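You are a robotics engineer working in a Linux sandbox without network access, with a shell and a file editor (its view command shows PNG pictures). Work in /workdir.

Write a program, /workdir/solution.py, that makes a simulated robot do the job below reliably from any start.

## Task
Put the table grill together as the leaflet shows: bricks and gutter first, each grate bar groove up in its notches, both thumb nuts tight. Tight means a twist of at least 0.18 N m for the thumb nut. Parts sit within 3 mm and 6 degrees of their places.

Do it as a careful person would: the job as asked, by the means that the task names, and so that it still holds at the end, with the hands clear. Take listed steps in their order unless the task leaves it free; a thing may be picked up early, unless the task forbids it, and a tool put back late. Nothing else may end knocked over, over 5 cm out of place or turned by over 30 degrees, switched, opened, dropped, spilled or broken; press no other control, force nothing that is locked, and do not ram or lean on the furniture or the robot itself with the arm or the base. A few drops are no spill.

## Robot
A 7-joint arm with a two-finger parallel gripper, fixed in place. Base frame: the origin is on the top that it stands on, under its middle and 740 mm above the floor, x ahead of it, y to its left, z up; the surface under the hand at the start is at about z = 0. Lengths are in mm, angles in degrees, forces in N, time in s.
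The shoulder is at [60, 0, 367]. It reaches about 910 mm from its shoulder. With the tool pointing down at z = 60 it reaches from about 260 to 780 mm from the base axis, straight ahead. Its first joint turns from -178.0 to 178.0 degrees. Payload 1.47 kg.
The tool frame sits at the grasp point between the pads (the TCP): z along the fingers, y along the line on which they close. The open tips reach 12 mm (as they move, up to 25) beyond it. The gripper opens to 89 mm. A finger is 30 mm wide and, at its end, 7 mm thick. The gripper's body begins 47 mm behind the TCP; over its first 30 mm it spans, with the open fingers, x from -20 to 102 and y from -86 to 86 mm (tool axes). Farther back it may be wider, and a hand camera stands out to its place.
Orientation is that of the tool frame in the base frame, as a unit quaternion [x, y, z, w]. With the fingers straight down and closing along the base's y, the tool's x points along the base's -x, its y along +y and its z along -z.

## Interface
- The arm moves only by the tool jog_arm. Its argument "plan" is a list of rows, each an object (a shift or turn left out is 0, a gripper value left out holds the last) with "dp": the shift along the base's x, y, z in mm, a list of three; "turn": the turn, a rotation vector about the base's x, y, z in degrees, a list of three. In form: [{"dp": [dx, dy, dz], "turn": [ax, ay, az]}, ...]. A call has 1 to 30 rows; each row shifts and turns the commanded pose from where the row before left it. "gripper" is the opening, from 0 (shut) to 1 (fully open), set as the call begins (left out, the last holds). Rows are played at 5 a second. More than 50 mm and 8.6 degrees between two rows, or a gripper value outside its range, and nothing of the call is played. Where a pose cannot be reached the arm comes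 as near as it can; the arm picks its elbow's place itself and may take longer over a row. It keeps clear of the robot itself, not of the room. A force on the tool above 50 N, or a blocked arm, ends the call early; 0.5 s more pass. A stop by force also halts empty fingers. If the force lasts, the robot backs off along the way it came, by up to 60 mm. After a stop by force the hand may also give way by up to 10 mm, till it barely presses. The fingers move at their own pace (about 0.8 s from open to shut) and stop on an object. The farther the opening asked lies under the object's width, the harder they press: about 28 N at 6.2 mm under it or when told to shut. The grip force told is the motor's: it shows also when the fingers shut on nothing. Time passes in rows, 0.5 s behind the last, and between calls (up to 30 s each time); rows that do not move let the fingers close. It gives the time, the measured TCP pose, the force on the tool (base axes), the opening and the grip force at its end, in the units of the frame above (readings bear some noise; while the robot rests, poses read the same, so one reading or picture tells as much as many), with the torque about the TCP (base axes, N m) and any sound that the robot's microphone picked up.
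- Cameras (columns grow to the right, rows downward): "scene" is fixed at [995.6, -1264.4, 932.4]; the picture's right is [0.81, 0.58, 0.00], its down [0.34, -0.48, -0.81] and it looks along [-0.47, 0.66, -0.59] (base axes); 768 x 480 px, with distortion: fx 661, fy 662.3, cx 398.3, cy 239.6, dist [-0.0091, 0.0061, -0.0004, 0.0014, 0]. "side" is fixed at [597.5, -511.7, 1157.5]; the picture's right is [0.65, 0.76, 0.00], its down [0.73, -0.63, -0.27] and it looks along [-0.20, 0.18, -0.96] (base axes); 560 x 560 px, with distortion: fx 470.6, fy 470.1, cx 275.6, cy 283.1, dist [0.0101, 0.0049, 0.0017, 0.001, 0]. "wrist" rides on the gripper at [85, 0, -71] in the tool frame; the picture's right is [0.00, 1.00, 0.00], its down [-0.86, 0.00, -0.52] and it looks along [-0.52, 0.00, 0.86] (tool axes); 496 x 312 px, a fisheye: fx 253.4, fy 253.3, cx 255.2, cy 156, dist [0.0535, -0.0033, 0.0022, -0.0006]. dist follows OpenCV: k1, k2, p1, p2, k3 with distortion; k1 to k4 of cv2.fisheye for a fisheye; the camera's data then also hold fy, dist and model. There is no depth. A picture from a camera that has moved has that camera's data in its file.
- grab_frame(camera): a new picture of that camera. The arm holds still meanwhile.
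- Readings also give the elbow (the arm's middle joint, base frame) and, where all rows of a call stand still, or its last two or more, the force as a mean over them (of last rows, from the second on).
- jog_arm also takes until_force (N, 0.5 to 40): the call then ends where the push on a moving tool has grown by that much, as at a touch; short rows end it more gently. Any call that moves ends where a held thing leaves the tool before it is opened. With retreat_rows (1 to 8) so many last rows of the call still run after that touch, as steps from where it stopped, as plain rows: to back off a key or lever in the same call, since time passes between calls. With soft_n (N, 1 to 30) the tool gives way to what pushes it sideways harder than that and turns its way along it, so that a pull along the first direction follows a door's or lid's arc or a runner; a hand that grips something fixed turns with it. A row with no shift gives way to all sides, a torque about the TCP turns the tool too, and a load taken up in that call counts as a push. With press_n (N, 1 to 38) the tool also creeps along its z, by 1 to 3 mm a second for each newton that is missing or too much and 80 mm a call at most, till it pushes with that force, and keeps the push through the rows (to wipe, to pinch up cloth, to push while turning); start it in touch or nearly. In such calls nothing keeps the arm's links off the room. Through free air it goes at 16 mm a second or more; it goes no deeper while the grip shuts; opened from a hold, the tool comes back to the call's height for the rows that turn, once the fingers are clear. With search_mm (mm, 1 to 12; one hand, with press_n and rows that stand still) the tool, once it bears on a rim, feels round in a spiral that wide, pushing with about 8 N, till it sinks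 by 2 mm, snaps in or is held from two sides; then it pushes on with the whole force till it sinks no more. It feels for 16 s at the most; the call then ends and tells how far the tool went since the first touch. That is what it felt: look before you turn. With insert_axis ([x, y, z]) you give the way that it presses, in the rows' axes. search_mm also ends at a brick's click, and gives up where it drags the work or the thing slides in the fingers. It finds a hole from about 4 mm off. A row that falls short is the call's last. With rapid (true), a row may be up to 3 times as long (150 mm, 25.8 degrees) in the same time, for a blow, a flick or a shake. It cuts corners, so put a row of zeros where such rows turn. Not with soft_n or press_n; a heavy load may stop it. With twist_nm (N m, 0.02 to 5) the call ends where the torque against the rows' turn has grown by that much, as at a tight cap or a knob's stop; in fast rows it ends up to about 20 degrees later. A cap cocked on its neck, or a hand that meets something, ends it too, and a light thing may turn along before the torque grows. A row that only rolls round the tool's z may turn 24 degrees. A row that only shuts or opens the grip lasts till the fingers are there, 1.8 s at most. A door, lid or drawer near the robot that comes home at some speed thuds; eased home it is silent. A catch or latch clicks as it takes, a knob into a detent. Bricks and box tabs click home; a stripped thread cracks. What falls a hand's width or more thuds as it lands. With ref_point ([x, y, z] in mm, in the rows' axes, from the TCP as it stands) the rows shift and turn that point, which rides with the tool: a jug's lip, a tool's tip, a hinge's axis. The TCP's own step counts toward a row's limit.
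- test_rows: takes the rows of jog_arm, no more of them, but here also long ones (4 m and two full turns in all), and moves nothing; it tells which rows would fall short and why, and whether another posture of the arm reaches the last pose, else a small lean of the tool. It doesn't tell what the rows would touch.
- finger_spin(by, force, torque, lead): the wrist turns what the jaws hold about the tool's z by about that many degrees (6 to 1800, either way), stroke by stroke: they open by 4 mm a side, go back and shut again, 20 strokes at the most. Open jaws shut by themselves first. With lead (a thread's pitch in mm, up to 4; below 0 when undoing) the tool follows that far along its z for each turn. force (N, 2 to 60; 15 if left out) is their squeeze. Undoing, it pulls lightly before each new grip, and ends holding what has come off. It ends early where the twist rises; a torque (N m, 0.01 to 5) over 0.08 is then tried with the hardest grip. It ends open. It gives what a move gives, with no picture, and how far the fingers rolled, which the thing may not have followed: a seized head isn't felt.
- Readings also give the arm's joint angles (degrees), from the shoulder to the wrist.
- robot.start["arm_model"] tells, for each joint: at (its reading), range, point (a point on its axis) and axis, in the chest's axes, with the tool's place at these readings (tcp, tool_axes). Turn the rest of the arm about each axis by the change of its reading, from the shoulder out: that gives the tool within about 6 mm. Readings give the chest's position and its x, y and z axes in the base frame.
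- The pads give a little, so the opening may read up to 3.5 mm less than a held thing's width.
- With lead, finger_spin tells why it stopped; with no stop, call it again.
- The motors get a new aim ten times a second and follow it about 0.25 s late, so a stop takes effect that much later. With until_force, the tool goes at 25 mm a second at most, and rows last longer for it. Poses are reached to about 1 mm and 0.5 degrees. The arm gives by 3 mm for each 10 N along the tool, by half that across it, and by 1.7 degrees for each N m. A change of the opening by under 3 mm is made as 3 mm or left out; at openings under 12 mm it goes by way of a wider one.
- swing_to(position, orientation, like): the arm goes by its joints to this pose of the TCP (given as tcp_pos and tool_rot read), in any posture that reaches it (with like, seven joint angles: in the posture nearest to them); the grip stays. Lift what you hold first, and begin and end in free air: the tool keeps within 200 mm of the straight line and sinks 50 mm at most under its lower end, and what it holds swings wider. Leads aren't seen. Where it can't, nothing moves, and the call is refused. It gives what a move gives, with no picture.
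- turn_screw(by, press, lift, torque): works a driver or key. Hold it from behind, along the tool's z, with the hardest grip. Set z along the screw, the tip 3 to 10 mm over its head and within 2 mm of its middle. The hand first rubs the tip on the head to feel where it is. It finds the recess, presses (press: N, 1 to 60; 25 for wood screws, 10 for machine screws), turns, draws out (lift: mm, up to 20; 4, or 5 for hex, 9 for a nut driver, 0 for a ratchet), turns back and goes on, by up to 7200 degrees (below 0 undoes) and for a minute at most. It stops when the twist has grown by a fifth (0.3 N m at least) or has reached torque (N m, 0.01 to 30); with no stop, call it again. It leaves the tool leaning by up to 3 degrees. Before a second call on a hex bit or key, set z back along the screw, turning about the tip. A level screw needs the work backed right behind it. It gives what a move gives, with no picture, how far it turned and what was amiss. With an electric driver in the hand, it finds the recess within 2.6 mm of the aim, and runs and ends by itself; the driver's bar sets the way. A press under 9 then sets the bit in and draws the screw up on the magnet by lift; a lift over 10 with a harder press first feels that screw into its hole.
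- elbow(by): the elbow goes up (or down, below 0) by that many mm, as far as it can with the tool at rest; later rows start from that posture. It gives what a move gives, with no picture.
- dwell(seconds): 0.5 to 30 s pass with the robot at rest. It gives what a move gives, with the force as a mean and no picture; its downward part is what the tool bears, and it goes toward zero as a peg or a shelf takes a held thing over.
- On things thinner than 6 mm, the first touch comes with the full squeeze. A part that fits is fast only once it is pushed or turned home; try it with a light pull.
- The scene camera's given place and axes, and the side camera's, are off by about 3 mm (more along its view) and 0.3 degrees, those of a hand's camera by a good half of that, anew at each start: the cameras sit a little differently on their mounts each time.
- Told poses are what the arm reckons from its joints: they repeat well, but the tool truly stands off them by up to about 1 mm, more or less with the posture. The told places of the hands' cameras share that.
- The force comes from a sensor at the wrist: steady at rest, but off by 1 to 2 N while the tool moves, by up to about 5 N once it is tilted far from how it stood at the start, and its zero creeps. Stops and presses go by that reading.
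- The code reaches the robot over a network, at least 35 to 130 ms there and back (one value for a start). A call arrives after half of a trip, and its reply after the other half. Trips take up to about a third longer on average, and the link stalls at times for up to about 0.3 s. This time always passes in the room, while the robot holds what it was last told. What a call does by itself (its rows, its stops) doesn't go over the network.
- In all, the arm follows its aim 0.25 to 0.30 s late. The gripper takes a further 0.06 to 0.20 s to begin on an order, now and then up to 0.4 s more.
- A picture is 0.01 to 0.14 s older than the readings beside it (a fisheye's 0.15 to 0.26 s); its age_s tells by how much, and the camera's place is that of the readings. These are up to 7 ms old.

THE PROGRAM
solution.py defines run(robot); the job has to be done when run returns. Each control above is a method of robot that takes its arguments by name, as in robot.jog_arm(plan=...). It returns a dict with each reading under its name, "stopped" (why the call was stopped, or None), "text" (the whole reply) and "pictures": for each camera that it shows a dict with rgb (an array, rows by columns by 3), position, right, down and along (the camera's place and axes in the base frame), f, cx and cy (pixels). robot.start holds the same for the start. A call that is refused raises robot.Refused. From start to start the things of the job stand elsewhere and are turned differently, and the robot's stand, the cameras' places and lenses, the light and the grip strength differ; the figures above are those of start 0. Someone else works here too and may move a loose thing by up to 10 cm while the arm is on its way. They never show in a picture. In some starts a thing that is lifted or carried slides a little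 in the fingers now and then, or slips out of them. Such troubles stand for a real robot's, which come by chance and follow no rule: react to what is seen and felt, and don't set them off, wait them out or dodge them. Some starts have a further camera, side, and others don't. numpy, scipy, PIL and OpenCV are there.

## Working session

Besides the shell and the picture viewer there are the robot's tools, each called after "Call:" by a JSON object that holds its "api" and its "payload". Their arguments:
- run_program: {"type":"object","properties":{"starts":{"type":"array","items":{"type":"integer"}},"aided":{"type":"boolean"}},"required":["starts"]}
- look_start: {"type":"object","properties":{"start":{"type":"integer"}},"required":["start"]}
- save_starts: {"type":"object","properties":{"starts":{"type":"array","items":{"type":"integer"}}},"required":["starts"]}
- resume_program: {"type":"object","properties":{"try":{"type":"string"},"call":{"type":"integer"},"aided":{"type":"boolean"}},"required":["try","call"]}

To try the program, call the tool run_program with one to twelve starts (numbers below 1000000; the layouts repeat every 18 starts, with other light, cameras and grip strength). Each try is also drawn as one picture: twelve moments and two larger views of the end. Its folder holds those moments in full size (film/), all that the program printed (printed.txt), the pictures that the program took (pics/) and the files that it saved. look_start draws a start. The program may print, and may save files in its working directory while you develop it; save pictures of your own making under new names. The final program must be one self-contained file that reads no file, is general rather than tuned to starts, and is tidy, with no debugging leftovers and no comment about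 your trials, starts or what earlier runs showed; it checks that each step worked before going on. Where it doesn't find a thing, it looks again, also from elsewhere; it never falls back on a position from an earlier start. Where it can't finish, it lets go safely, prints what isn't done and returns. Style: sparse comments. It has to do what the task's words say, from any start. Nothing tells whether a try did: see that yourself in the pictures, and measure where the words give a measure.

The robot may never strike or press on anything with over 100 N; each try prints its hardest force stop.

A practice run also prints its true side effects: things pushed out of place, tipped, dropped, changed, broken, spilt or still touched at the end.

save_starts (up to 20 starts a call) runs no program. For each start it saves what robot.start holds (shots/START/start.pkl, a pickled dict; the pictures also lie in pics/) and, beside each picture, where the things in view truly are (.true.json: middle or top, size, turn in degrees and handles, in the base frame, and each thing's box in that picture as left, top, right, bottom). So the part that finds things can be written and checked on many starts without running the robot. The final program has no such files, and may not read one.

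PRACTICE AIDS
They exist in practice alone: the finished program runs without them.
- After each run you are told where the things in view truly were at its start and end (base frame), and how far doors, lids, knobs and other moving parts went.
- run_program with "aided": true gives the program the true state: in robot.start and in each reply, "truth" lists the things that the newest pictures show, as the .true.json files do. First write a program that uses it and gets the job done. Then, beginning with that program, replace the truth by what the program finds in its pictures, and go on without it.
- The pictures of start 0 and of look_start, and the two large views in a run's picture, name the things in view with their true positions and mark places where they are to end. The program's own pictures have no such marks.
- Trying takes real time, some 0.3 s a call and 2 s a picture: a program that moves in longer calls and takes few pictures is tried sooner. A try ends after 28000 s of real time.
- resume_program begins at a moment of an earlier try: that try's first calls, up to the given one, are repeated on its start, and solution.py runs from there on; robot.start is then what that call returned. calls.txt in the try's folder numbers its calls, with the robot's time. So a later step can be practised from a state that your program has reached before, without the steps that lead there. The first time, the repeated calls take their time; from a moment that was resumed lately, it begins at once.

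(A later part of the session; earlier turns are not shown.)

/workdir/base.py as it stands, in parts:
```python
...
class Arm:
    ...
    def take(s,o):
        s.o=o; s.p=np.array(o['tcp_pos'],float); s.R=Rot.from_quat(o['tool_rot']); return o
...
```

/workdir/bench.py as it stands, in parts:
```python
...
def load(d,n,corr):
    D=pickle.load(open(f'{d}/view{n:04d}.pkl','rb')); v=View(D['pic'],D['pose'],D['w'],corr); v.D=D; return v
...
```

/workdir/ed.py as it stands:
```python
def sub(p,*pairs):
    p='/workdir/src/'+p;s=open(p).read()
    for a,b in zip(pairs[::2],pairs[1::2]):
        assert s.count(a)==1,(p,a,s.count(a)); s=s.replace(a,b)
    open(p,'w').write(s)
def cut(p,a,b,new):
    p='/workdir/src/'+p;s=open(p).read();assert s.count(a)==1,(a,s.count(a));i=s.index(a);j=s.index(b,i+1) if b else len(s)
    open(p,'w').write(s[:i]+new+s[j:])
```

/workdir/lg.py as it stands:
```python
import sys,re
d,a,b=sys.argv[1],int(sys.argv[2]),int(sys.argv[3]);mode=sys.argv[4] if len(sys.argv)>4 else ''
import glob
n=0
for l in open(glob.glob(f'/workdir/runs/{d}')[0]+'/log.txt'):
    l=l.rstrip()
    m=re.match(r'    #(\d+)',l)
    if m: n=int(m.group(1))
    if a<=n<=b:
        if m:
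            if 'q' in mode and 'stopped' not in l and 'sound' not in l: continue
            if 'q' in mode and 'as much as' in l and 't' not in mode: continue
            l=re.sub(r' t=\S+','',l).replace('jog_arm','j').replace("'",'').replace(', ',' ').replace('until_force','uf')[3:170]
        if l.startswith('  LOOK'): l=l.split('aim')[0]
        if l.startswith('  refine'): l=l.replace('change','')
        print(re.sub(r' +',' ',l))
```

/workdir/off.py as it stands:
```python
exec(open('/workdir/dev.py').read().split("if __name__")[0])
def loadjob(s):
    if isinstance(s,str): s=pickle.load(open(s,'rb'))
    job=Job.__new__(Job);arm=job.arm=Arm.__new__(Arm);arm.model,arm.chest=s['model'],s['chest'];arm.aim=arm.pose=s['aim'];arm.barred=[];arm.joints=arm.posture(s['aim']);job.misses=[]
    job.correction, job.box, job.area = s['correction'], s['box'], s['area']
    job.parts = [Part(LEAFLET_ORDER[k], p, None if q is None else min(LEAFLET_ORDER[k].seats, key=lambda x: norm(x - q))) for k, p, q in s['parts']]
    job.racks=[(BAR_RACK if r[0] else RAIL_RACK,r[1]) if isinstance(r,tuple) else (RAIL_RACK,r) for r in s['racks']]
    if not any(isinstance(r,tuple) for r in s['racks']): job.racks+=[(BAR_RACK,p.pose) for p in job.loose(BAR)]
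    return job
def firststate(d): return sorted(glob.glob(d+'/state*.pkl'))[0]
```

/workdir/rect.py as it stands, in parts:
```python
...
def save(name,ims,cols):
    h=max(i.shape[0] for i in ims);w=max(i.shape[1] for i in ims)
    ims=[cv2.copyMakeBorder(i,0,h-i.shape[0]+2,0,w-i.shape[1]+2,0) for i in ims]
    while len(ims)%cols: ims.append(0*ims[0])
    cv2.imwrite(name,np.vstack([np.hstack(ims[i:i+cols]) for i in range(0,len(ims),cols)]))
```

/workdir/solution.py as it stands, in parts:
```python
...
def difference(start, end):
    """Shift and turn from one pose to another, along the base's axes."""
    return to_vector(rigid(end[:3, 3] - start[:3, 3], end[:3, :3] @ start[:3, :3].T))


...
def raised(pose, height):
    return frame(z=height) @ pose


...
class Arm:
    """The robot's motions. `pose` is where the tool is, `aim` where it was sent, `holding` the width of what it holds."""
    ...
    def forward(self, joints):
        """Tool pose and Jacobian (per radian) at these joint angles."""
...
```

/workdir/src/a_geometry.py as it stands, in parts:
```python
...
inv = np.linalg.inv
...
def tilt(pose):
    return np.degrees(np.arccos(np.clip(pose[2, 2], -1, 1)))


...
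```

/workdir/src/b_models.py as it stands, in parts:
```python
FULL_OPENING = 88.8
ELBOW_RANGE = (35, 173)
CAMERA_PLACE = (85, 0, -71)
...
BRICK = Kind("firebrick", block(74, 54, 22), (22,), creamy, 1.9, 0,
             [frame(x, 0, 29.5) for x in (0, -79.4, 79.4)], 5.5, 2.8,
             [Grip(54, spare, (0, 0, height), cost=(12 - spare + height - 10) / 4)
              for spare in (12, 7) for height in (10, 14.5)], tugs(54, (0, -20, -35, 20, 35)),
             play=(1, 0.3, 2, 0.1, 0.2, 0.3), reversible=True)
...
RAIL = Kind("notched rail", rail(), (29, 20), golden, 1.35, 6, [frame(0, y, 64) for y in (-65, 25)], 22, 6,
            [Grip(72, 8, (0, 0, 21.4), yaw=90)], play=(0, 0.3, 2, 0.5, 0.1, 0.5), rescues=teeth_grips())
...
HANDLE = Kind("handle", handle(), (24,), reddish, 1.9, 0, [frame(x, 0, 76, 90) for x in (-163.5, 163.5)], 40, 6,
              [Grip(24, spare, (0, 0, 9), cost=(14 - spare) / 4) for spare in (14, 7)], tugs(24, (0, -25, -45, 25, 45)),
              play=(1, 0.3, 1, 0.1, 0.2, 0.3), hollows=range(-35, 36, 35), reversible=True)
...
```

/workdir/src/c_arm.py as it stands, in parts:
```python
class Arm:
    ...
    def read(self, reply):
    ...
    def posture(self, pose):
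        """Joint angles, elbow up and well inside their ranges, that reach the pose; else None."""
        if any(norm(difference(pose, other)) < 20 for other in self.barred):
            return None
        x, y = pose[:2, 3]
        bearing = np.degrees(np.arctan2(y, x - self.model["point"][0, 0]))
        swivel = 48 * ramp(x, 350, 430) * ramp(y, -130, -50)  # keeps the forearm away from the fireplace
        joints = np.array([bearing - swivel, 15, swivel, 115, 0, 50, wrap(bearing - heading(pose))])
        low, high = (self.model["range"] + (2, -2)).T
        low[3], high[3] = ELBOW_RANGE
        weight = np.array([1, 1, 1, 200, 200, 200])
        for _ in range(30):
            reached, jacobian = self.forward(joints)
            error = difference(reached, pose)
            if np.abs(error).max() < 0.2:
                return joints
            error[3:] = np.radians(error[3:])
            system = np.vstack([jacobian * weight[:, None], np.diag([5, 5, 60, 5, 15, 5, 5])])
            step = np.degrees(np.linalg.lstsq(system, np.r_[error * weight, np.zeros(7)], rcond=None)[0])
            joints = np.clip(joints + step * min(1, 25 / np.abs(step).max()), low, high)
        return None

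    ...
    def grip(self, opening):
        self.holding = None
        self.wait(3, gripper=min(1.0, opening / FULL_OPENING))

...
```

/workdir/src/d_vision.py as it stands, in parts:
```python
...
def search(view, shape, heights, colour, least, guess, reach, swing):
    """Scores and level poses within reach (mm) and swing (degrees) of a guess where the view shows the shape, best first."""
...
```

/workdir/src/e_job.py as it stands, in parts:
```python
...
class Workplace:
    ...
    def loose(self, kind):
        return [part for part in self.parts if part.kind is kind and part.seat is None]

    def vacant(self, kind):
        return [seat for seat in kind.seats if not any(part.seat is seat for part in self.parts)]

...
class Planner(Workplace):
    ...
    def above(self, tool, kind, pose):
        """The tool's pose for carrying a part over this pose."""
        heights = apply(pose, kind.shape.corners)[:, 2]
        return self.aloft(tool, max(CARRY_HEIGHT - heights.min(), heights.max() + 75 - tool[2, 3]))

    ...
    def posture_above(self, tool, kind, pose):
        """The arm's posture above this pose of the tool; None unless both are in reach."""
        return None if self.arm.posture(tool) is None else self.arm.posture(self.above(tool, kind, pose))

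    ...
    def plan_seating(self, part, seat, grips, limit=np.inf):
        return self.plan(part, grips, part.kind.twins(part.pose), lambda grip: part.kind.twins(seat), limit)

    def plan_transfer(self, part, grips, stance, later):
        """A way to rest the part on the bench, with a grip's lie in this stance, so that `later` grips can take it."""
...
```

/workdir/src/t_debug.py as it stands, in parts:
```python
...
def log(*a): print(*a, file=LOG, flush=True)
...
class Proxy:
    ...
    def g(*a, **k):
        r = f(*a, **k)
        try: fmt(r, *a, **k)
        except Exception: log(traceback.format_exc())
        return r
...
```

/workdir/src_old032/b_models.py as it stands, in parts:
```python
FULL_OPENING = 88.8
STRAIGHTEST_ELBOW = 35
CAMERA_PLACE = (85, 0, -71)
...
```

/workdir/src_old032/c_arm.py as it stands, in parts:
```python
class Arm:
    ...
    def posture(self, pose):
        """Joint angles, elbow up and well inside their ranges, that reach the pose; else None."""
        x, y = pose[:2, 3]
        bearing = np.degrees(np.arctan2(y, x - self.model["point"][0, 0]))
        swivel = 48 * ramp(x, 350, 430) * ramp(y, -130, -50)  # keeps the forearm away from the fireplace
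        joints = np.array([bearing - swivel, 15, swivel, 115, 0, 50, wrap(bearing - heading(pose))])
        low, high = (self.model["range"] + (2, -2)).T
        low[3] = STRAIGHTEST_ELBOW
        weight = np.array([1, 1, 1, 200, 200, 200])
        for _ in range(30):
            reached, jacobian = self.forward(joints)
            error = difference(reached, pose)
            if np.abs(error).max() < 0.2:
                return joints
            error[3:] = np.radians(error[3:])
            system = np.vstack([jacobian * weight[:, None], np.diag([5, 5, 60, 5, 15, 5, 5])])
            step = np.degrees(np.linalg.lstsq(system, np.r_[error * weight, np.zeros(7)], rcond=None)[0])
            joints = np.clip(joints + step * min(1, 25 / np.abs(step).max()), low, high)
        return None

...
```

Call:
{"api": "run_program", "payload": {"starts": [44,45,46,47], "aided": true}}

```text
start 44: the program ran to its end; ended at 1896 s after 1025 calls; force stops 0; side effects: tg nut2 was dropped, not set down; tg bar5 was dropped, not set down; tg bar1 was dropped, not set down; tg gutter was dropped, not set down; tg shield was dropped, not set down; tg brick3 was dropped, not set down; picture: runs/034_start44/film.png
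truly, at the start (base frame, mm): grill firebox middle [257.0, -318.0, 58.0], turned 87.0 degrees; firebrick middle [444.0, -474.0, 11.0], turned 164.0 degrees; firebrick middle [439.0, -379.0, 11.0], turned 172.0 degrees; firebrick middle [436.0, -287.0, 11.0], turned -174.0 degrees; fat gutter middle [336.0, 101.0, 11.0], turned 180.0 degrees; notched rail middle [311.0, -68.0, 20.0], turned -178.0 degrees; notched rail middle [310.0, -23.0, 20.0], turned -178.0 degrees; wind shield middle [309.0, 23.0, 50.0], turned -178.0 degrees; grate bar middle [444.0, -635.0, 18.0], turned 177.0 degrees; grate bar middle [408.0, -633.0, 18.0], turned 177.0 degrees; grate bar middle [372.0, -631.0, 18.0], turned 177.0 degrees; grate bar middle [336.0, -629.0, 18.0], turned 177.0 degrees; grate bar middle [300.0, -627.0, 18.0], turned 177.0 degrees; grate bar middle [264.0, -626.0, 18.0], turned 177.0 degrees; grate bar middle [228.0, -624.0, 18.0], turned 177.0 degrees; grate bar middle [192.0, -622.0, 18.0], turned 177.0 degrees
truly, at the end (base frame, mm): grill firebox middle [257.0, -318.0, 58.0], turned 87.0 degrees; firebrick middle [236.0, -317.0, 40.0], turned -93.0 degrees; firebrick middle [233.0, -396.0, 40.0], turned 87.0 degrees; firebrick middle [241.0, -238.0, 40.0], turned 87.0 degrees; fat gutter middle [352.0, -322.0, 57.0], turned 87.0 degrees; notched rail middle [302.0, -320.0, 79.0], turned 87.0 degrees; notched rail middle [212.0, -315.0, 79.0], turned 87.0 degrees; wind shield middle [355.0, 67.0, 18.0], turned -161.0 degrees; grate bar middle [251.0, -422.0, 90.0], turned 88.0 degrees; grate bar middle [253.0, -393.0, 90.0], turned 88.0 degrees; grate bar middle [254.0, -362.0, 90.0], turned 88.0 degrees; grate bar middle [256.0, -333.0, 90.0],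 turned 88.0 degrees; grate bar middle [263.0, -213.0, 90.0], turned 87.0 degrees; grate bar middle [258.0, -303.0, 90.0], turned 87.0 degrees; grate bar middle [259.0, -273.0, 90.0], turned -93.0 degrees; grate bar middle [261.0, -243.0, 90.0], turned -92.0 degrees
le: the arm was stopped on its way: the arm was blocked; the commanded pose is now the measured one

[0, 0, 0, 0, 0, 0, 2]

start 45: the program ran to its end; ended at 152 s after 75 calls; force stops 0; side effects: none; picture: runs/034_start45/film.png
truly, at the start (base frame, mm): grill firebox middle [267.0, -287.0, 58.0], turned 89.0 degrees; firebrick middle [469.0, -464.0, 11.0], turned -176.0 degrees; firebrick middle [440.0, -389.0, 11.0], turned 178.0 degrees; firebrick middle [477.0, -295.0, 11.0], turned 164.0 degrees; fat gutter middle [297.0, 107.0, 11.0], turned 178.0 degrees; notched rail middle [310.0, -57.0, 20.0], turned -177.0 degrees; notched rail middle [308.0, -12.0, 20.0], turned -177.0 degrees; wind shield middle [306.0, 33.0, 50.0], turned -177.0 degrees; grate bar middle [434.0, -624.0, 18.0], turned 176.0 degrees; grate bar middle [399.0, -622.0, 18.0], turned 176.0 degrees; grate bar middle [363.0, -620.0, 18.0], turned 176.0 degrees; grate bar middle [327.0, -617.0, 18.0], turned 176.0 degrees; grate bar middle [291.0, -615.0, 18.0], turned 176.0 degrees; grate bar middle [255.0, -613.0, 18.0], turned 176.0 degrees; grate bar middle [219.0, -611.0, 18.0], turned 176.0 degrees; grate bar middle [183.0, -608.0, 18.0], turned 176.0 degrees
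truly, at the end (base frame, mm): grill firebox middle [267.0, -287.0, 58.0], turned 89.0 degrees; firebrick middle [269.0, -288.0, 45.0], turned -93.0 degrees; firebrick middle [440.0, -389.0, 11.0], turned 178.0 degrees; firebrick middle [477.0, -295.0, 11.0], turned 164.0 degrees; fat gutter middle [297.0, 107.0, 11.0], turned 178.0 degrees; notched rail middle [310.0, -57.0, 20.0], turned -177.0 degrees; notched rail middle [308.0, -12.0, 20.0], turned -177.0 degrees; wind shield middle [306.0, 33.0, 50.0], turned -177.0 degrees; grate bar middle [434.0, -624.0, 18.0], turned 176.0 degrees; grate bar middle [399.0, -622.0, 18.0], turned 176.0 degrees; grate bar middle [363.0, -620.0, 18.0], turned 176.0 degrees; grate bar middle [327.0, -617.0, 18.0], turned 176.0 degrees; grate bar middle [291.0, -615.0, 18.0], turned 176.0 degrees; grate bar middle [255.0, -613.0, 18.0], turned 176.0 degrees; grate bar middle [219.0, -611.0, 18.0], turned 176.0 degrees; grate bar middle [183.0, -608.0, 18.0], turned 176.0 degrees
ed("the arm found no way to a pose") from refusal
<run_path>.Barred: the arm found no way to a pose

[3, 1, 2, 8, 1, 2, 2]

start 46: the program ran to its end; ended at 3952 s after 1964 calls; force stops 0; side effects: tg rest tipped; tg rest on the floor; tg nut1 on the floor; tg gutter was dropped, not set down; tg rail1 was dropped, not set down; tg rest was dropped, not set down; picture: runs/034_start46/film.png
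truly, at the start (base frame, mm): grill firebox middle [330.0, -292.0, 58.0], turned 89.0 degrees; firebrick middle [514.0, -478.0, 11.0], turned -158.0 degrees; firebrick middle [511.0, -387.0, 11.0], turned 172.0 degrees; firebrick middle [524.0, -301.0, 11.0], turned -169.0 degrees; fat gutter middle [349.0, 110.0, 11.0], turned 177.0 degrees; notched rail middle [303.0, -59.0, 20.0], turned 175.0 degrees; notched rail middle [307.0, -14.0, 20.0], turned 175.0 degrees; wind shield middle [311.0, 31.0, 50.0], turned 175.0 degrees; grate bar middle [446.0, -637.0, 18.0], turned 174.0 degrees; grate bar middle [410.0, -633.0, 18.0], turned 174.0 degrees; grate bar middle [374.0, -630.0, 18.0], turned 174.0 degrees; grate bar middle [339.0, -626.0, 18.0], turned 174.0 degrees; grate bar middle [303.0, -622.0, 18.0], turned 174.0 degrees; grate bar middle [267.0, -619.0, 18.0], turned 174.0 degrees; grate bar middle [231.0, -615.0, 18.0], turned 174.0 degrees; grate bar middle [195.0, -612.0, 18.0], turned 174.0 degrees
truly, at the end (base frame, mm): grill firebox middle [331.0, -288.0, 58.0], turned 90.0 degrees; firebrick middle [311.0, -289.0, 40.0], turned -90.0 degrees; firebrick middle [311.0, -367.0, 40.0], turned 90.0 degrees; firebrick middle [311.0, -210.0, 40.0], turned -90.0 degrees; fat gutter middle [427.0, -287.0, 57.0], turned -90.0 degrees; notched rail middle [376.0, -287.0, 79.0], turned 90.0 degrees; notched rail middle [285.0, -288.0, 79.0], turned 90.0 degrees; wind shield middle [325.0, -61.0, 26.0], turned 133.0 degrees; grate bar middle [332.0, -393.0, 90.0], turned 90.0 degrees; grate bar middle [331.0, -363.0, 90.0], turned 91.0 degrees; grate bar middle [332.0, -185.0, 92.0], turned -87.0 degrees; grate bar middle [331.0, -333.0, 90.0],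 turned 90.0 degrees; grate bar middle [332.0, -302.0, 90.0], turned 90.0 degrees; grate bar middle [332.0, -272.0, 90.0], turned -90.0 degrees; grate bar middle [453.0, -439.0, 8.0], turned -88.0 degrees; grate bar middle [331.0, -213.0, 90.0], turned -90.0 degrees
[0, 0, 0, 0, 0, 0, 0]

start 47: the program ran to its end; ended at 1283 s after 622 calls; force stops 0; side effects: none; picture: runs/034_start47/film.png
truly, at the start (base frame, mm): grill firebox middle [248.0, -364.0, 58.0], turned 87.0 degrees; firebrick middle [455.0, -505.0, 11.0], turned -178.0 degrees; firebrick middle [432.0, -425.0, 11.0], turned -171.0 degrees; firebrick middle [470.0, -341.0, 11.0], turned 175.0 degrees; fat gutter middle [346.0, 50.0, 11.0], turned 175.0 degrees; notched rail middle [271.0, -118.0, 20.0], turned -174.0 degrees; notched rail middle [267.0, -74.0, 20.0], turned -174.0 degrees; wind shield middle [262.0, -28.0, 50.0], turned -174.0 degrees; grate bar middle [407.0, -667.0, 18.0], turned -180.0 degrees; grate bar middle [371.0, -667.0, 18.0], turned -180.0 degrees; grate bar middle [335.0, -668.0, 18.0], turned -180.0 degrees; grate bar middle [299.0, -668.0, 18.0], turned -180.0 degrees; grate bar middle [263.0, -668.0, 18.0], turned -180.0 degrees; grate bar middle [227.0, -668.0, 18.0], turned -180.0 degrees; grate bar middle [191.0, -669.0, 18.0], turned -180.0 degrees; grate bar middle [155.0, -669.0, 18.0], turned -180.0 degrees
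truly, at the end (base frame, mm): grill firebox middle [239.0, -364.0, 58.0], turned 84.0 degrees; firebrick middle [218.0, -363.0, 40.0], turned 84.0 degrees; firebrick middle [246.0, -444.0, 45.0], turned -92.0 degrees; firebrick middle [228.0, -284.0, 40.0], turned -96.0 degrees; fat gutter middle [335.0, -373.0, 57.0], turned 84.0 degrees; notched rail middle [283.0, -368.0, 79.0], turned 84.0 degrees; notched rail middle [267.0, -74.0, 21.0], turned -174.0 degrees; wind shield middle [262.0, -28.0, 50.0], turned -174.0 degrees; grate bar middle [407.0, -667.0, 18.0], turned -180.0 degrees; grate bar middle [371.0, -667.0, 18.0], turned -180.0 degrees; grate bar middle [335.0, -668.0, 18.0], turned -180.0 degrees; grate bar middle [299.0, -668.0, 18.0], turned -180.0 degrees; grate bar middle [263.0, -668.0, 18.0], turned -180.0 degrees; grate bar middle [227.0, -668.0, 18.0], turned -180.0 degrees; grate bar middle [191.0, -669.0, 18.0], turned -180.0 degrees; grate bar middle [155.0, -669.0, 18.0], turned -180.0 degrees
e it cannot be taken up")
<run_path>.Trouble: a notched rail has fallen where it cannot be taken up

[0, 0, 1, 8, 1, 2, 2]
```

```bash
cd /workdir; python dr.py 034
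```

```text
034_start44
  ok  <F0.59> 60:firebrick S(291,-369,56,t54) S T S(404,-390,10,t0) D
  ok  <F0.11> 156:firebrick S(417,-285,11,t1)
  ok  <F0.91> 202:gutter S(390,-264,11,t2)
  ok  <F0.00> 330:bar S(444,-632,18,t7)
  ok  <F0.00> 422:bar S(338,-630,20,t3)
  ok  <slip> 466:bar S(307,-627,20,t0) <F0.52> 489:bar S S T S(444,-300,13,t1)
  XX  <F0.00> 662:shield S(360,47,25,t97) S  it cannot be taken up
  ok  <F0.52> 698:handle S(525,-499,15,t90) S T S(441,-347,12,t90) T T S(473,-391,12,t0)
  XX  823:handle S(500,75,14,t0) 833:handle S 843:handle S 853:handle S 863:handle S 873:handle S 883:handle S 893:handle S 903:handle S 913:handle S ld not be put in place
  XX  <F0.07> 939:nut S(379,-75,18,t56) S t S t S S t LEANT LEANT END s way: the arm was blocked; the commanded pose is now the measured one
034_start45
  XX  <F0.90> 46:firebrick S(270,-287,46,t11) REF END s way: the arm was blocked; the commanded pose is now the measured one
034_start46
  ok  <F0.60> 65:firebrick S(365,-388,62,t48) S t S t S t S t S t S S t S t S T S(483,-178,37,t90) T S(514,-405,11,t1)
  ok  <F0.00> 390:gutter S(350,116,10,t3)
  ok  <F0.00> 477:rail S(306,-56,20,t1)
  ok  <F0.00> 572:bar S(413,-633,21,t1)
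  ok  <F0.36> 618:bar S(411,-557,18,t99) S T S(520,-352,8,t93) T T S(517,-352,14,t2)
  XX  <F0.55> 811:bar S(427,-441,49,t98) S  it cannot be taken up
  XX  <F0.41> 1054:shield S(324,-61,73,t83)? S  it cannot be taken up
  ok  <F0.00> 1090:handle S(562,55,12,t2)
  ok  <F0.58> 1351:handle S(462,-16,12,t1) S
  XX  <F0.58> 1453:nut S(443,-569,13,t58) S <slip> S S T S(487,-236,15,t46) S t S S t S S t S S  it cannot be taken up
  XX  <F0.72> 1658:nut S(376,-12,20,t89) S LEANT t S(380,52,14,t86) S t S S t S S t S S t S S t S S t S S t S S t S S t could not be set right
034_start47
  ok  <F0.65> 37:firebrick S(241,-389,48,t2) S T S(458,-532,11,t2) <slip> 97:firebrick S
  XX  <F0.00> 145:firebrick S(431,-428,10,t0) <slip> 167:firebrick S S t S S t S t S t S t S t S t S t S t S t could not be set right
  ok  <F0.64> 434:gutter S(479,-160,12,t92) S T S(415,-448,12,t92) T T S(421,-403,11,t1)
  XX  610:rail S(266,-74,20,t1) END n_path>.Trouble: a notched rail has fallen where it cannot be taken up
failed, ok [10, 16]
```

```bash
cd /workdir && python - <<'E'
import glob,re,collections
lifts=collections.Counter();slips=collections.Counter();n=0;prone=0
for f in sorted(glob.glob('runs/*/log.txt')):
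    L=open(f).read().split('\n');kind=None;ev=[];k=0;c=collections.Counter()
    for l in L:
        if l.startswith('  plan') and 'None' not in l: kind=re.sub(r' grip.*','',l[7:]).split()[-1]
        if l.startswith('  HELD') and 'False' not in l: c[kind]+=1;k+=1
        if 'left the tool' in l and l.startswith('    #'): ev.append((kind,k,re.search(r'p=\[(.*?)\]',l).group(1)));slips[kind]+=1
    if sum(c.values())>5: n+=1; prone+=bool(ev)
    lifts+=c
    if ev: print(f[5:16],' '.join(f'{a[:5]}@{b}z{p.split(",")[2].strip()[:3]}' for a,b,p in ev),'/',k)
print(n,prone,lifts,slips)
E
```

```text
020_start12 fireb@0z60. / 0
020_start7/ fireb@0z60. / 0
024_start22 fireb@2z196 rail@6z68. bar@15z182 / 15
024_start23 fireb@3z208 rail@6z159 bar@7z69. handl@16z65. / 20
024_start29 bar@13z178 / 19
025_start40 fireb@2z61. bar@13z185 / 14
025_start41 bar@11z70. / 14
026_start22 gutte@20z58. bar@22z190 / 22
026_start23 fireb@1z72. bar@6z70. / 6
026_start29 bar@8z71. / 8
027_start23 handl@13z189 handl@42z186 nut@44z182 bar@50z179 / 56
027_start29 fireb@1z196 fireb@3z194 rail@6z211 bar@36z169 bar@51z165 / 55
028_start31 fireb@1z61. / 1
028_start33 gutte@3z182 / 3
029_start36 fireb@2z189 bar@5z58. / 5
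030_start22 fireb@0z60. fireb@1z60. / 19
030_start23 bar@12z154 handl@17z152 / 20
030_start29 fireb@0z192 fireb@3z192 handl@17z190 / 17
030_start33 bar@13z69. / 19
030_start40 fireb@2z196 / 29
030_start41 fireb@2z196 fireb@2z90. / 21
033_start42 fireb@2z196 fireb@7z192 / 7
033_start43 fireb@1z197 / 1
034_start44 bar@16z192 / 29
034_start46 nut@31z33. / 33
034_start47 fireb@2z61. fireb@5z192 / 12
32 20 Counter({'bar': 279, 'firebrick': 160, 'rail': 69, 'gutter': 58, 'handle': 52, 'nut': 49, 'shield': 27}) Counter({'firebrick': 22, 'bar': 15, 'handle': 5, 'rail': 3, 'gutter': 2, 'nut': 2})
```

```bash
cd /workdir && python lg.py 034_start44 812 834 | cut -c1-150; python lg.py 034_start47 585 622 q | cut -c1-150 | head -50; cat dev.py | head -60
```

```text
 #812 j 2 {} p=[229.1 -480.2 189.4] w=24.0/21.1 F=[-0.3 0.3 -0.1] M=[-0.03 -0.05 -0.02]
 LOOK 813 
 refine handle share 0.99 [-0.2 -0.15 -0.34 0. -0.07 -0.35] at [ 229.04 -480.18 155.14] -2.52
 INHAND handle 0 lifted
 refine box share 0.81 [ 0.5 1.1 0. -0. 0. -0.15] at [ 235.83 -316.22 0.03] 87.28
 #814 j 1 {} p=[227.8 -480.1 170.4] w=24.0/21.3 F=[0.1 -0.1 0.5] M=[0.03 0.01 -0.03]
 #815 j 5 {uf: 2} p=[228.2 -479.7 158.0] w=24.0/20.9 F=[-0.1 0.2 -0.2] M=[-0.03 -0.01 -0.02]
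 #816 j 30 {uf: 1.5} p=[227.7 -479.5 134.1] w=24.0/20.5 F=[-0.2 0.2 0.0] M=[-0.02 -0.02 -0.02]
 #817 j 30 {uf: 1.5} p=[228.2 -479.8 110.6] w=24.0/20.3 F=[-0.5 0.4 0.3] M=[-0.04 -0.1 -0.03] stopped in row 30: the force on the tool changed by as m
 TRY uvz [-0.12 -0.22 0.31] rot [0.08 0.22 0.2 ] F [0.38 0.52 0.3 ] M [-0.1 0.04 -0.03]
 LOWER True 1
 #818 j 3 {gripper: 0.3490990990990991} p=[228.2 -479.8 110.6] w=31.2/0.1 F=[-0.6 0.7 0.3] M=[-0.09 -0.1 -0.02]
 #819 j 6 {} p=[228.3 -479.5 170.9] w=31.2/0.1 F=[-0.3 0.6 0.5] M=[-0.08 -0.04 -0.02]
 #820 j 1 {} p=[228.4 -479.1 189.3] w=31.2/0.0 F=[-0.1 0.1 0.6] M=[0.0 -0.02 -0.02]
 #821 swing_to 0 {} p=[228.5 -479.4 189.3] w=31.2/0.0 F=[-0.1 0.5 0.6] M=[-0.07 -0.02 -0.03] J=[-70 18 0 119 0 44 -68]
 #822 j 2 {} p=[228.5 -479.4 189.4] w=31.2/0.0 F=[-0.1 0.5 0.8] M=[-0.07 -0.02 -0.03]
 LOOK 823 
 refine handle share 0.95 [-0.88 0.26 0.28 -0. -0.04 -0. ] at [ 228.71 -479.79 76.32] -2.57
 SEATED True
DONE handle call 823 real 1571
 plan handle None
FELL 823 handle from [498. 75. -0.]
 #824 j 3 {gripper: 0.13513513513513514} p=[228.5 -479.4 189.3] w=12.0/0.1 F=[0.0 0.5 0.6] M=[-0.06 0.0 -0.02]
 #825 swing_to 0 {} p=[363.8 50.6 195.2] w=12.0/0.0 F=[-0.3 0.3 0.5] M=[-0.08 -0.04 -0.04] J=[ -7 -25 7 170 63 33 -111]
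 #826 j 2 {} p=[363.8 50.5 195.1] w=12.0/0.0 F=[-0.1 0.5 0.7] M=[-0.12 0.0 -0.04]
 LOOK 827 
 #828 swing_to 0 {} p=[468.2 28.3 204.3] w=12.0/0.1 F=[0.3 0.4 0.7] M=[-0.09 0.04 -0.02] J=[-52 -7 51 147 42 33 -92]
 #829 j 2 {} p=[467.9 28.3 204.4] w=12.0/0.0 F=[-0.2 0.5 0.3] M=[-0.08 -0.03 -0.04]
 LOOK 830 
 #831 swing_to 0 {} p=[305.4 29.2 204.1] w=12.0/0.1 F=[-0.2 0.2 0.8] M=[-0.06 -0.05 -0.03] J=[ -7 -34 -1 170 27 49 -113]
 #832 j 2 {} p=[305.4 28.9 204.1] w=12.0/0.0 F=[-0.6 0.3 0.5] M=[-0.05 -0.09 -0.04]
 LOOK 833 
 discover [1.18 1.08 1.02 0.87 0.76 0.75 0.75 0.75 0.74 0.74]
 settle 0.87
SIGHT handle True [827, 830, 833] [499.5 75.2 13.9] h 87 tilt 0 y_z 0.01 true None
SETTLED True False
 plan handle None
FELL 833 handle from [500. 75. -0.]
 #834 j 3 {gripper: 0.13513513513513514} p=[305.4 28.9 204.2] w=12.0/0.0 F=[-0.4 0.3 0.6] M=[-0.06 -0.06 -0.03]
 LOOK 589 
 search notched rail [0.75 0.62 0.52 0.41 0.29 0.18 0.14]
 refine notched rail share 0.75 [ 0.03 -0.74 -0. -0. -0. -0.05] at [ 270.2 -118.08 6. ] -174.16
 refine notched rail share 0.38 [ 0.76 -0.88 -0. -0. -0. -0.11] at [ 271.46 -124.02 6. ] -174.22
 refine notched rail share 0.32 [-0.23 -0.55 0. 0. -0. -0.48] at [ 272.53 -130.26 6. ] -179.92
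 refine notched rail share 0.33 [-0.69 -0.34 -0. -0. 0. -0.3 ] at [ 271.01 -136.5 6. ] 177.59
 refine notched rail share 0.42 [ 0.36 0.78 -0. -0. 0. -1.02] at [ 270.09 -113.64 6. ] -171.13
 refine notched rail share 0.27 [ 0.55 0.86 -0. -0. 0. -0.07] at [ 267.98 -105.78 6. ] -166.18
 refine notched rail share 0.32 [1.28 0.27 0. 0. 0. 1.28] at [267.13 -99.38 6. ] -164.83
 LOOK 592 
 refine notched rail share 0.72 [-0.15 -0.38 -0. -0. 0. -0.07] at [ 270.31 -117.69 6. ] -174.22
 THERE notched rail True
 HELD True
 LOOK 599 
 TRUE in hand notched rail [-0.27 -0.18 24.2 ] yaw -0 tilt 0
 refine notched rail share 0.64 [-0. 0.1 0.11 0.19 -0.02 0.16] at [ 283.67 -368.93 155.29] 83.88
 INHAND notched rail 0 lifted
 refine box share 0.79 [ 0.18 -0.05 0. -0. -0. 0.11] at [ 219.06 -361.4 -0.02] 84.01
 TRY uvz [ 0.04 0.26 19.62] rot [-0.02 0.19 -0.02] F [ 1. -0.9 -2.2] M [0.07 0.14 0.05]
 TRY uvz [ 0.37 -0. -0.08] rot [-0.02 0.19 -0.02] F [ 1.05 -0.39 -2. ] M [0.05 0.17 0.01]
 LOWER True 2
 LOOK 610 
 refine notched rail share 0.80 [-0.14 0.35 -0.29 -0.08 -0.01 0.23] at [ 283.26 -368.57 63.69] 84.14
 SEATED True
DONE notched rail call 610 real 1339
 plan notched rail None
FELL 610 notched rail from [266. -74. 6.]
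 LOOK 614 
 LOOK 617 
 LOOK 620 
 discover [0.88 0.84 0.63 0.61 0.61 0.6 0.6 0.58 0.57 0.56]
 settle 0.74
SIGHT notched rail True [614, 617, 620] [266.5 -74.1 20.2] h -174 tilt 1 y_z 0.02 true ([267.0, -74.0, 21.0], -174.0, 0)
SETTLED False False
 plan notched rail None
 plan notched rail None
Traceback (most recent call last):
 File "solution.py", line 1680, in run
 try: job.install(kind)
 ~~~~~~~~~~~^^^^^^
 File "solution.py", line 1537, in g
 r = f(*a, **k)
 File "solution.py", line 1493, in install
 self.retrieve(part, seat)
 ~~~~~~~~~~~~~^^^^^^^^^^^^
 File "solution.py", line 1635, in retrieve
 _retrieve(job, part, seat)
 ~~~~~~~~~^^^^^^^^^^^^^^^^^
 File "solution.py", line 1454, in retrieve
 self.set_right(part, seat)
import pickle,glob,json,time,sys
SCORES=[]
for f in sorted(glob.glob('/workdir/src/[a-g]_*.py')): exec(compile(open(f).read().replace('        best[(np.abs(apply','        SCORES.append(best.max()); best[(np.abs(apply'),f,'exec'))
np.set_printoptions(precision=2,suppress=True,linewidth=200)
def survey(s,corr=np.eye(4)):
    return {d['name']:View(d['pic'],d['pose'],d['w'],corr) for d in pickle.load(open(glob.glob(f'/workdir/runs/00[89]_start{s}/survey.pkl')[0],'rb'))}
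def truth(s):
    T={}
    for c in('scene','side'):
        try: t=json.load(open(f'/workdir/shots/{s}/pics/000_{c}.true.json'))['things']
        except FileNotFoundError: continue
        for x in t: T[(x['name'],tuple(x['centre']))]=x['yaw']
    return T
def xyy(p): return np.r_[p[:3,3],heading(p)]
def draw(view,items,s=2,things=()):
    im=cv2.resize(np.ascontiguousarray(view.image[:,:,::-1]).astype('u1'),None,fx=s,fy=s,interpolation=cv2.INTER_CUBIC)
    for k,(shape,pose) in enumerate(items):
        P=apply(pose,shape.edges[:,:3]);P=P[view.shows(P,[*items,*things])]
        for p in view.project(P): cv2.circle(im,tuple(np.round(p*s+(s-1)/2).astype(int)),0,[(0,255,0),(0,0,255),(255,0,255)][k%3],-1)
    return im
def sheet(ims,cols,out='/workdir/v/a.png'):
    ims=list(ims)
    while len(ims)%cols: ims.append(0*ims[0])
    cv2.imwrite(out,np.vstack([np.hstack(ims[i:i+cols]) for i in range(0,len(ims),cols)]))
def rundir(r): return r if r.startswith('/') else (glob.glob(f'/workdir/runs/{r}') or glob.glob(f'/workdir/runs/{r}*'))[0]
def loadview(r,n):
    d=pickle.load(open(f'{rundir(r)}/view{n:04d}.pkl','rb'));v=View(d['pic'],d['pose'],d['w'],d['state']['correction']);v.state=d['state'];return v
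def fits(r,n):
    f=open(f'{rundir(r)}/fits.pkl','rb');o=[]
    try:
        while 1:
            x=pickle.load(f)
            if x[0]==n:o.append(x[1:])
    except EOFError: return o
SH={k.name:k.shape for k in LEAFLET_ORDER};SH['box']=FIREBOX
def show(r,ns,cols=2,s=2,marks=True):
    ims=[]
    for n in ns:
        v=loadview(r,n);im=draw(v,[(SH[k],q) for k,p,q in fits(r,n)] if marks else [],s);cv2.putText(im,f'{r} {n}',(4,16),0,0.5,(0,255,255),1);ims.append(im)
    sheet(ims,cols)
def rectify(v,F,ax,val,xr,yr,res=0.2,g=0.6,grid=5):
    i,j={'z':(0,1),'u':(1,2),'v':(0,2)}[ax];k=3-i-j
    X,Y=np.meshgrid(np.arange(*xr,res),np.arange(yr[1],yr[0],-res));P=np.zeros(X.shape+(3,));P[...,i]=X;P[...,j]=Y;P[...,k]=val
    im=v.sample(v.image,v.project(apply(F,P)),cv2.INTER_CUBIC);im=np.ascontiguousarray((255*(np.clip(im,0,255)/255)**g).astype('u1')[:,:,::-1])
    for x in range(-300,300,grid):
        for y in range(-300,300,grid):
            p=(int(round((x-xr[0])/res)),int(round((yr[1]-y)/res)));cv2.circle(im,p,0,(0,0,255),-1)
            if y==0 and x%(2*grid)==0: cv2.putText(im,str(x),(p[0]-10,im.shape[0]-3),0,0.4,(0,255,255),1)
            if x==0: cv2.putText(im,str(y),(0,p[1]+4),0,0.4,(0,255,255),1)
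    return im
if __name__=='__main__': show(sys.argv[1],[int(x) for x in sys.argv[3:]],2 if sys.argv[2]!='s' else 3,2 if sys.argv[2]!='s' else 1,sys.argv[2]=='m')
```

```bash
cd /workdir && grep -h REFUSED runs/034*/log.txt; python lg.py 034_start45 68 75 | grep -v File | cut -c1-170 | head -14; grep -h swing_to runs/03[34]*/log.txt | python -c "
import sys,re,numpy as np
np.set_printoptions(precision=0,suppress=True)
P=[]
for l in sys.stdin:
    m=re.search(r'p=\[(.*?)\].*J=\[(.*?)\]',l)
    if m: P.append([float(x) for x in m.group(1).split(',')]+[float(x) for x in m.group(2).split()])
P=np.array(P);print(len(P),P.min(0),P.max(0));print(P[np.argsort(-P[:,6])[:8]]);print(P[np.argsort(P[:,4])[:5]])
"; cat > t.py <<'E'
exec(open('/workdir/off.py').read())
np.set_printoptions(precision=0,suppress=True)
ELBOW_RANGE=(35,179)
for f,kind in (('034_start47/state0610',RAIL),('034_start44/state0823',HANDLE)):
    job=loadjob(f'runs/{f}.pkl');part=job.loose(kind)[0];seat=job.vacant(kind)[0]
    p=job.plan_seating(part,seat,kind.grips)
    if p:
        for t,q in ((p.take@p.grip.pose,p.take),(job.box@p.goal@inv(p.grip.held),job.box@p.goal)):
            print(t[:3,3],job.arm.posture(t),job.above(t,kind,q)[:3,3],job.posture_above(t,kind,q))
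E
python t.py
```

```text
REFUSED 69 swing_to [ 415. -122.  190.] [-21. -10.   4. 157. -38.  22.  78.] it found no way there; nothing moved
 #68 j 2 {} p=[265.1 -279.3 264.3] w=53.9/28.0 F=[-0.2 -0.4 -2.2] M=[0.02 -0.04 0.0]
REFUSED 69 swing_to [ 415. -122. 190.] [-21. -10. 4. 157. -38. 22. 78.] it found no way there; nothing moved
Traceback (most recent call last):
Refused: it found no way there; nothing moved

The above exception was the direct cause of the following exception:

701 [ 128. -665.  183.  -83.  -41.  -13.   35. -135.  -21. -173.] [563. 114. 322.  11.  67.  62. 173. 125. 115. 173.]
[[ 216. -324.  197.  -68.  -16.    4.  173.    0.   -5.    2.]
 [ 325.  -56.  220.  -13.  -41.    0.  173.    3.   38.  -16.]
 [ 340.  -26.  220.   -6.  -38.    0.  172.    2.   36.   -7.]
 [ 321.  -84.  220.  -19.  -40.    0.  172.    5.   38.  -23.]
 [ 326. -142.  192.  -39.  -25.   -3.  172.   69.   33. -120.]
 [ 308.  -14.  194.   -2.  -33.   -1.  171.   -1.   42.  -88.]
 [ 330.  -73.  221.  -17.  -38.    0.  171.    5.   37.  -20.]
 [ 305.   60.  208.    8.  -37.    0.  171.   13.   45.    2.]]
[[ 325.  -56.  220.  -13.  -41.    0.  173.    3.   38.  -16.]
 [ 321.  -84.  220.  -19.  -40.    0.  172.    5.   38.  -23.]
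 [ 340.  -26.  220.   -6.  -38.    0.  172.    2.   36.   -7.]
 [ 330.  -73.  221.  -17.  -38.    0.  171.    5.   37.  -20.]
 [ 207. -225.  264.  -56.  -38.    0.  161.   -1.   57.   73.]]
[266. -74.  45.] [-20.  12.   0. 176.  -0.  -8.  65.] [305. -74. 194.] [-17. -31.  -0. 169.  -0.  42.  68.]
[ 194. -359.  103.] [-70.  12.  -0. 147.   0.  21. 117.] [ 194. -359.  194.] [-70.  -3.  -0. 145.  -0.  38. 117.]
[498.  75.  34.] [-38.  45.  43. 127. -62.  33. -35.] [498.  75. 189.] [-45.  12.  49. 134.  16.  38. -97.]
[ 244. -153.  110.] [-40. -11.  -0. 175.   0.  16. -37.] [ 305. -153.  189.] [-32. -21.  -0. 164.   0.  38. -30.]
```

```bash
cd /workdir && python - <<'E'
from ed import *
sub('b_models.py','ELBOW_RANGE = (35, 173)','STRAIGHTEST_ELBOW = 35')
sub('c_arm.py','low[3], high[3] = ELBOW_RANGE','low[3] = STRAIGHTEST_ELBOW')
E
python lg.py 034_start45 54 68 | cut -c1-170; cat > t.py <<'E'
exec(open('/workdir/off.py').read())
np.set_printoptions(precision=1,suppress=True)
s=pickle.load(open('runs/034_start45/state0046.pkl','rb'));job=loadjob(s);part=job.parts[s['fallen']]
d=pickle.load(open(sorted(glob.glob('runs/034_start45/drop*.pkl'))[-1],'rb'));part.pose=d['found'];kind=BRICK
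upright=[g for g in kind.fetching_grips if tilt(g.lie)<1]+[g for g in kind.tipping_grips if tilt(g.lie)<1]
job.arm.joints=job.arm.posture(pickle.load(open(f'runs/034_start45/view{d["views"][-1]:04d}.pkl','rb'))['pose'])
p=job.plan_transfer(part,upright,np.eye(4),kind.grips)
t=job.box@p.goal@inv(p.grip.held);a=job.above(t,kind,job.box@p.goal);print(a,job.arm.posture(a),job.arm.posture(t));np.save('tgt.npy',a)
E
python t.py
```

```text
 #54 swing_to 0 {} p=[301.9 -266.7 239.3] w=11.6/0.2 F=[0.1 -0.4 -0.1] M=[0.04 0.0 -0.05] J=[-36 -13 -1 147 -27 50 110]
 #55 j 2 {} p=[302.4 -266.8 239.3] w=11.6/0.0 F=[0.3 -0.3 -0.2] M=[0.02 0.02 -0.04]
 LOOK 56 
 discover [1.18 1.14 1.02 0.98 0.98 0.88 0.88 0.85 0.85 0.83]
 settle 0.89
SIGHT firebrick True [50, 53, 56] [ 269.9 -286.6 45.5] h 87 tilt 11 y_z -0.20 true ([270.0, -287.0, 45.0], -93.0, 12)
SETTLED False False
 plan firebrick grip 3 take psi -97 give psi -61
 #57 j 3 {gripper: np.float64(0.7882882882882883)} p=[302.4 -266.8 239.2] w=70.5/0.0 F=[0.1 -0.5 -0.3] M=[0.05 0.0 -0.04]
 #58 swing_to 0 {} p=[265.4 -279.4 194.3] w=70.5/0.0 F=[-0.1 -0.5 -0.1] M=[0.04 0.0 0.0] J=[-57 -19 2 170 -19 7 58]
 #59 j 20 {uf: 8} p=[259.9 -269.6 96.6] w=70.5/0.1 F=[0.2 -0.3 -0.2] M=[0.01 0.03 -0.01]
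 #60 j 2 {} p=[259.7 -269.6 96.7] w=70.5/0.1 F=[0.1 -0.2 -0.2] M=[-0.01 0.01 -0.01]
 LOOK 61 
 refine firebrick share 0.47 [ 0. 0.35 0. -0. 0. -0.01] at [ 271.7 -286.48 34.65] 86.86
 #62 j 1 {uf: 5} p=[259.7 -269.6 96.7] w=70.5/0.1 F=[0.0 -0.3 -0.2] M=[0.01 0.0 -0.01]
 #63 j 11 {uf: 5} p=[264.7 -278.9 69.0] w=70.5/0.1 F=[-0.2 -0.2 -0.2] M=[-0.01 -0.03 0.0]
 #64 j 3 {gripper: 0.0} p=[264.7 -279.6 69.0] w=53.9/27.7 F=[-0.3 -2.4 -0.4] M=[-0.09 0.01 0.06]
 #65 j 8 {uf: 9} p=[265.0 -279.3 109.0] w=53.9/27.9 F=[-0.3 -0.3 -1.9] M=[0.02 -0.04 0.01]
 #66 j 3 {} p=[264.3 -278.7 195.3] w=53.9/27.9 F=[-0.1 -0.2 -2.0] M=[0.01 0.0 -0.01]
 HELD True
 #67 j 3 {} p=[264.6 -279.5 221.1] w=53.9/27.8 F=[0.0 -0.1 -2.1] M=[-0.03 0.0 -0.02]
 #68 j 2 {} p=[265.1 -279.3 264.3] w=53.9/28.0 F=[-0.2 -0.4 -2.2] M=[0.02 -0.04 0.0]
REFUSED 69 swing_to [ 415. -122. 190.] [-21. -10. 4. 157. -38. 22. 78.] it found no way there; nothing moved
Traceback (most recent call last):
 File "solution.py", line 485, in swing
 reply = self.robot.swing_to(position=pose[:3, 3].tolist(), like=joints.tolist(),
 File "solution.py", line 1524, in call
 try: r = getattr(s.r, n)(**k)
 ~~~~~~~~~~~~~~~^^^^^
Refused: it found no way there; nothing moved

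The above exception was the direct cause of the following exception:

Traceback (most recent call last):
 File "solution.py", line 1680, in run
 try: job.install(kind)
 ~~~~~~~~~~~^^^^^^
 File "solution.py", line 1537, in g
 r = f(*a, **k)
 File "solution.py", line 1493, in install
 self.retrieve(part, seat)
 ~~~~~~~~~~~~~^^^^^^^^^^^^
 File "solution.py", line 1635, in retrieve
 _retrieve(job, part, seat)
 ~~~~~~~~~^^^^^^^^^^^^^^^^^
 File "solution.py", line 1454, in retrieve
 self.set_right(part, seat)
 ~~~~~~~~~~~~~~^^^^^^^^^^^^
 File "solution.py", line 1444, in set_right
 return self.transfer(part, plan)
 ~~~~~~~~~~~~~^^^^^^^^^^^^
 File "solution.py", line 1537, in g
 r = f(*a, **k)
 File "solution.py", line 1321, in transfer
 self.put_down(part, plan.grip, self.box @ plan.goal)
 ~~~~~~~~~~~~~^^^^^^^^^^^^^^^^^^^^^^^^^^^^^^^^^^^^^^^
 File "solution.py", line 1537, in g
 r = f(*a, **k)
 File "solution.py", line 1305, in put_down
 arm.swing(self.above(tool, part.kind, pose))
 ~~~~~~~~~^^^^^^^^^^^^^^^^^^^^^^^^^^^^^^^^^^^
 File "solution.py", line 489, in swing
 raise Barred("the arm found no way to a pose") from refusal
<run_path>.Barred: the arm found no way to a pose

[[   0.5   -0.9    0.2  414.6]
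 [  -0.8   -0.5   -0.3 -121.8]
 [   0.3    0.    -0.9  189.1]
 [   0.     0.     0.     1. ]] [-20.8  -9.4   4.1 157.3 -37.8  21.7  78.2] [ -17.7   26.7   -3.9  141.  -106.6   11.3  145.1]
```

```bash
cd /workdir && cat src/[a-g]_*.py > solution.py && python - <<'E' >> solution.py
import numpy as np,pickle
s=pickle.load(open('/workdir/runs/034_start45/state0046.pkl','rb'))
print('TGT=np.array(',np.load('/workdir/tgt.npy').tolist(),')')
print('MODEL=',{k:v.tolist() for k,v in s['model'].items()},';CHEST=',s['chest'].tolist())
print('''
def run(robot):
    np.set_printoptions(precision=0,suppress=True)
    robot.start=dict(robot.start,arm_model=MODEL);robot.start['chest position']=CHEST
    arm=Arm(robot);home=arm.pose;print(arm.joints,arm.posture(home))
    ch=difference(home,TGT)
    print(robot.test_rows(plan=[{'dp':ch[:3].tolist(),'turn':ch[3:].tolist()}])['text'][:300])
    def go(name,p,like=True):
        k=dict(like=arm.posture(p).tolist()) if like else {}
        try: arm.read(robot.swing_to(position=p[:3,3].tolist(),orientation=Rotation.from_matrix(p[:3,:3]).as_quat().tolist(),**k));print(name,'ok',arm.joints);return True
        except robot.Refused as e: print(name,e)
    go('same',TGT)
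    j0,j1=arm.joints,arm.posture(TGT)
    for f in (0.3,0.6,1): go(f,arm.forward(j0+f*(j1-j0))[0])
    go('back',home);go('up',raised(TGT,40));go('tgt',TGT);go('back',home);go('nolike',TGT,False)
''')
E
```

```text
(no output)
```

Call:
{"api": "resume_program", "payload": {"try": "034_start45", "call": 68}}

```text
start 45: the program ran to its end; ended at 134 s after 10 calls; force stops 0; side effects: tg brick1 is still touched; picture: runs/035_start45/film.png
truly, at the start (base frame, mm): grill firebox middle [267.0, -287.0, 58.0], turned 89.0 degrees; firebrick middle [469.0, -464.0, 11.0], turned -176.0 degrees; firebrick middle [440.0, -389.0, 11.0], turned 178.0 degrees; firebrick middle [477.0, -295.0, 11.0], turned 164.0 degrees; fat gutter middle [297.0, 107.0, 11.0], turned 178.0 degrees; notched rail middle [310.0, -57.0, 20.0], turned -177.0 degrees; notched rail middle [308.0, -12.0, 20.0], turned -177.0 degrees; wind shield middle [306.0, 33.0, 50.0], turned -177.0 degrees; grate bar middle [434.0, -624.0, 18.0], turned 176.0 degrees; grate bar middle [399.0, -622.0, 18.0], turned 176.0 degrees; grate bar middle [363.0, -620.0, 18.0], turned 176.0 degrees; grate bar middle [327.0, -617.0, 18.0], turned 176.0 degrees; grate bar middle [291.0, -615.0, 18.0], turned 176.0 degrees; grate bar middle [255.0, -613.0, 18.0], turned 176.0 degrees; grate bar middle [219.0, -611.0, 18.0], turned 176.0 degrees; grate bar middle [183.0, -608.0, 18.0], turned 176.0 degrees
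truly, at the end (base frame, mm): grill firebox middle [267.0, -287.0, 58.0], turned 89.0 degrees; firebrick middle [419.0, -128.0, 165.0], turned -61.0 degrees; firebrick middle [440.0, -389.0, 11.0], turned 178.0 degrees; firebrick middle [477.0, -295.0, 11.0], turned 164.0 degrees; fat gutter middle [297.0, 107.0, 11.0], turned 178.0 degrees; notched rail middle [310.0, -57.0, 20.0], turned -177.0 degrees; notched rail middle [308.0, -12.0, 20.0], turned -177.0 degrees; wind shield middle [306.0, 33.0, 50.0], turned -177.0 degrees; grate bar middle [434.0, -624.0, 18.0], turned 176.0 degrees; grate bar middle [399.0, -622.0, 18.0], turned 176.0 degrees; grate bar middle [363.0, -620.0, 18.0], turned 176.0 degrees; grate bar middle [327.0, -617.0, 18.0], turned 176.0 degrees; grate bar middle [291.0, -615.0, 18.0], turned 176.0 degrees; grate bar middle [255.0, -613.0, 18.0], turned 176.0 degrees; grate bar middle [219.0, -611.0, 18.0], turned 176.0 degrees; grate bar middle [183.0, -608.0, 18.0], turned 176.0 degrees
[ -69.   -9.   18.  136.  176.  -32. -132.] [-53. -34.   0. 166.  -9.  26.  50.]
every row is in reach
same it found no way there; nothing moved
0.3 it found no way there; nothing moved
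0.6 it found no way there; nothing moved
1 it found no way there; nothing moved
back it found no way there; nothing moved
up it found no way there; nothing moved
tgt it found no way there; nothing moved
back it found no way there; nothing moved
nolike ok [-34.  13.  36. 132. 134. -36. -81.]
```

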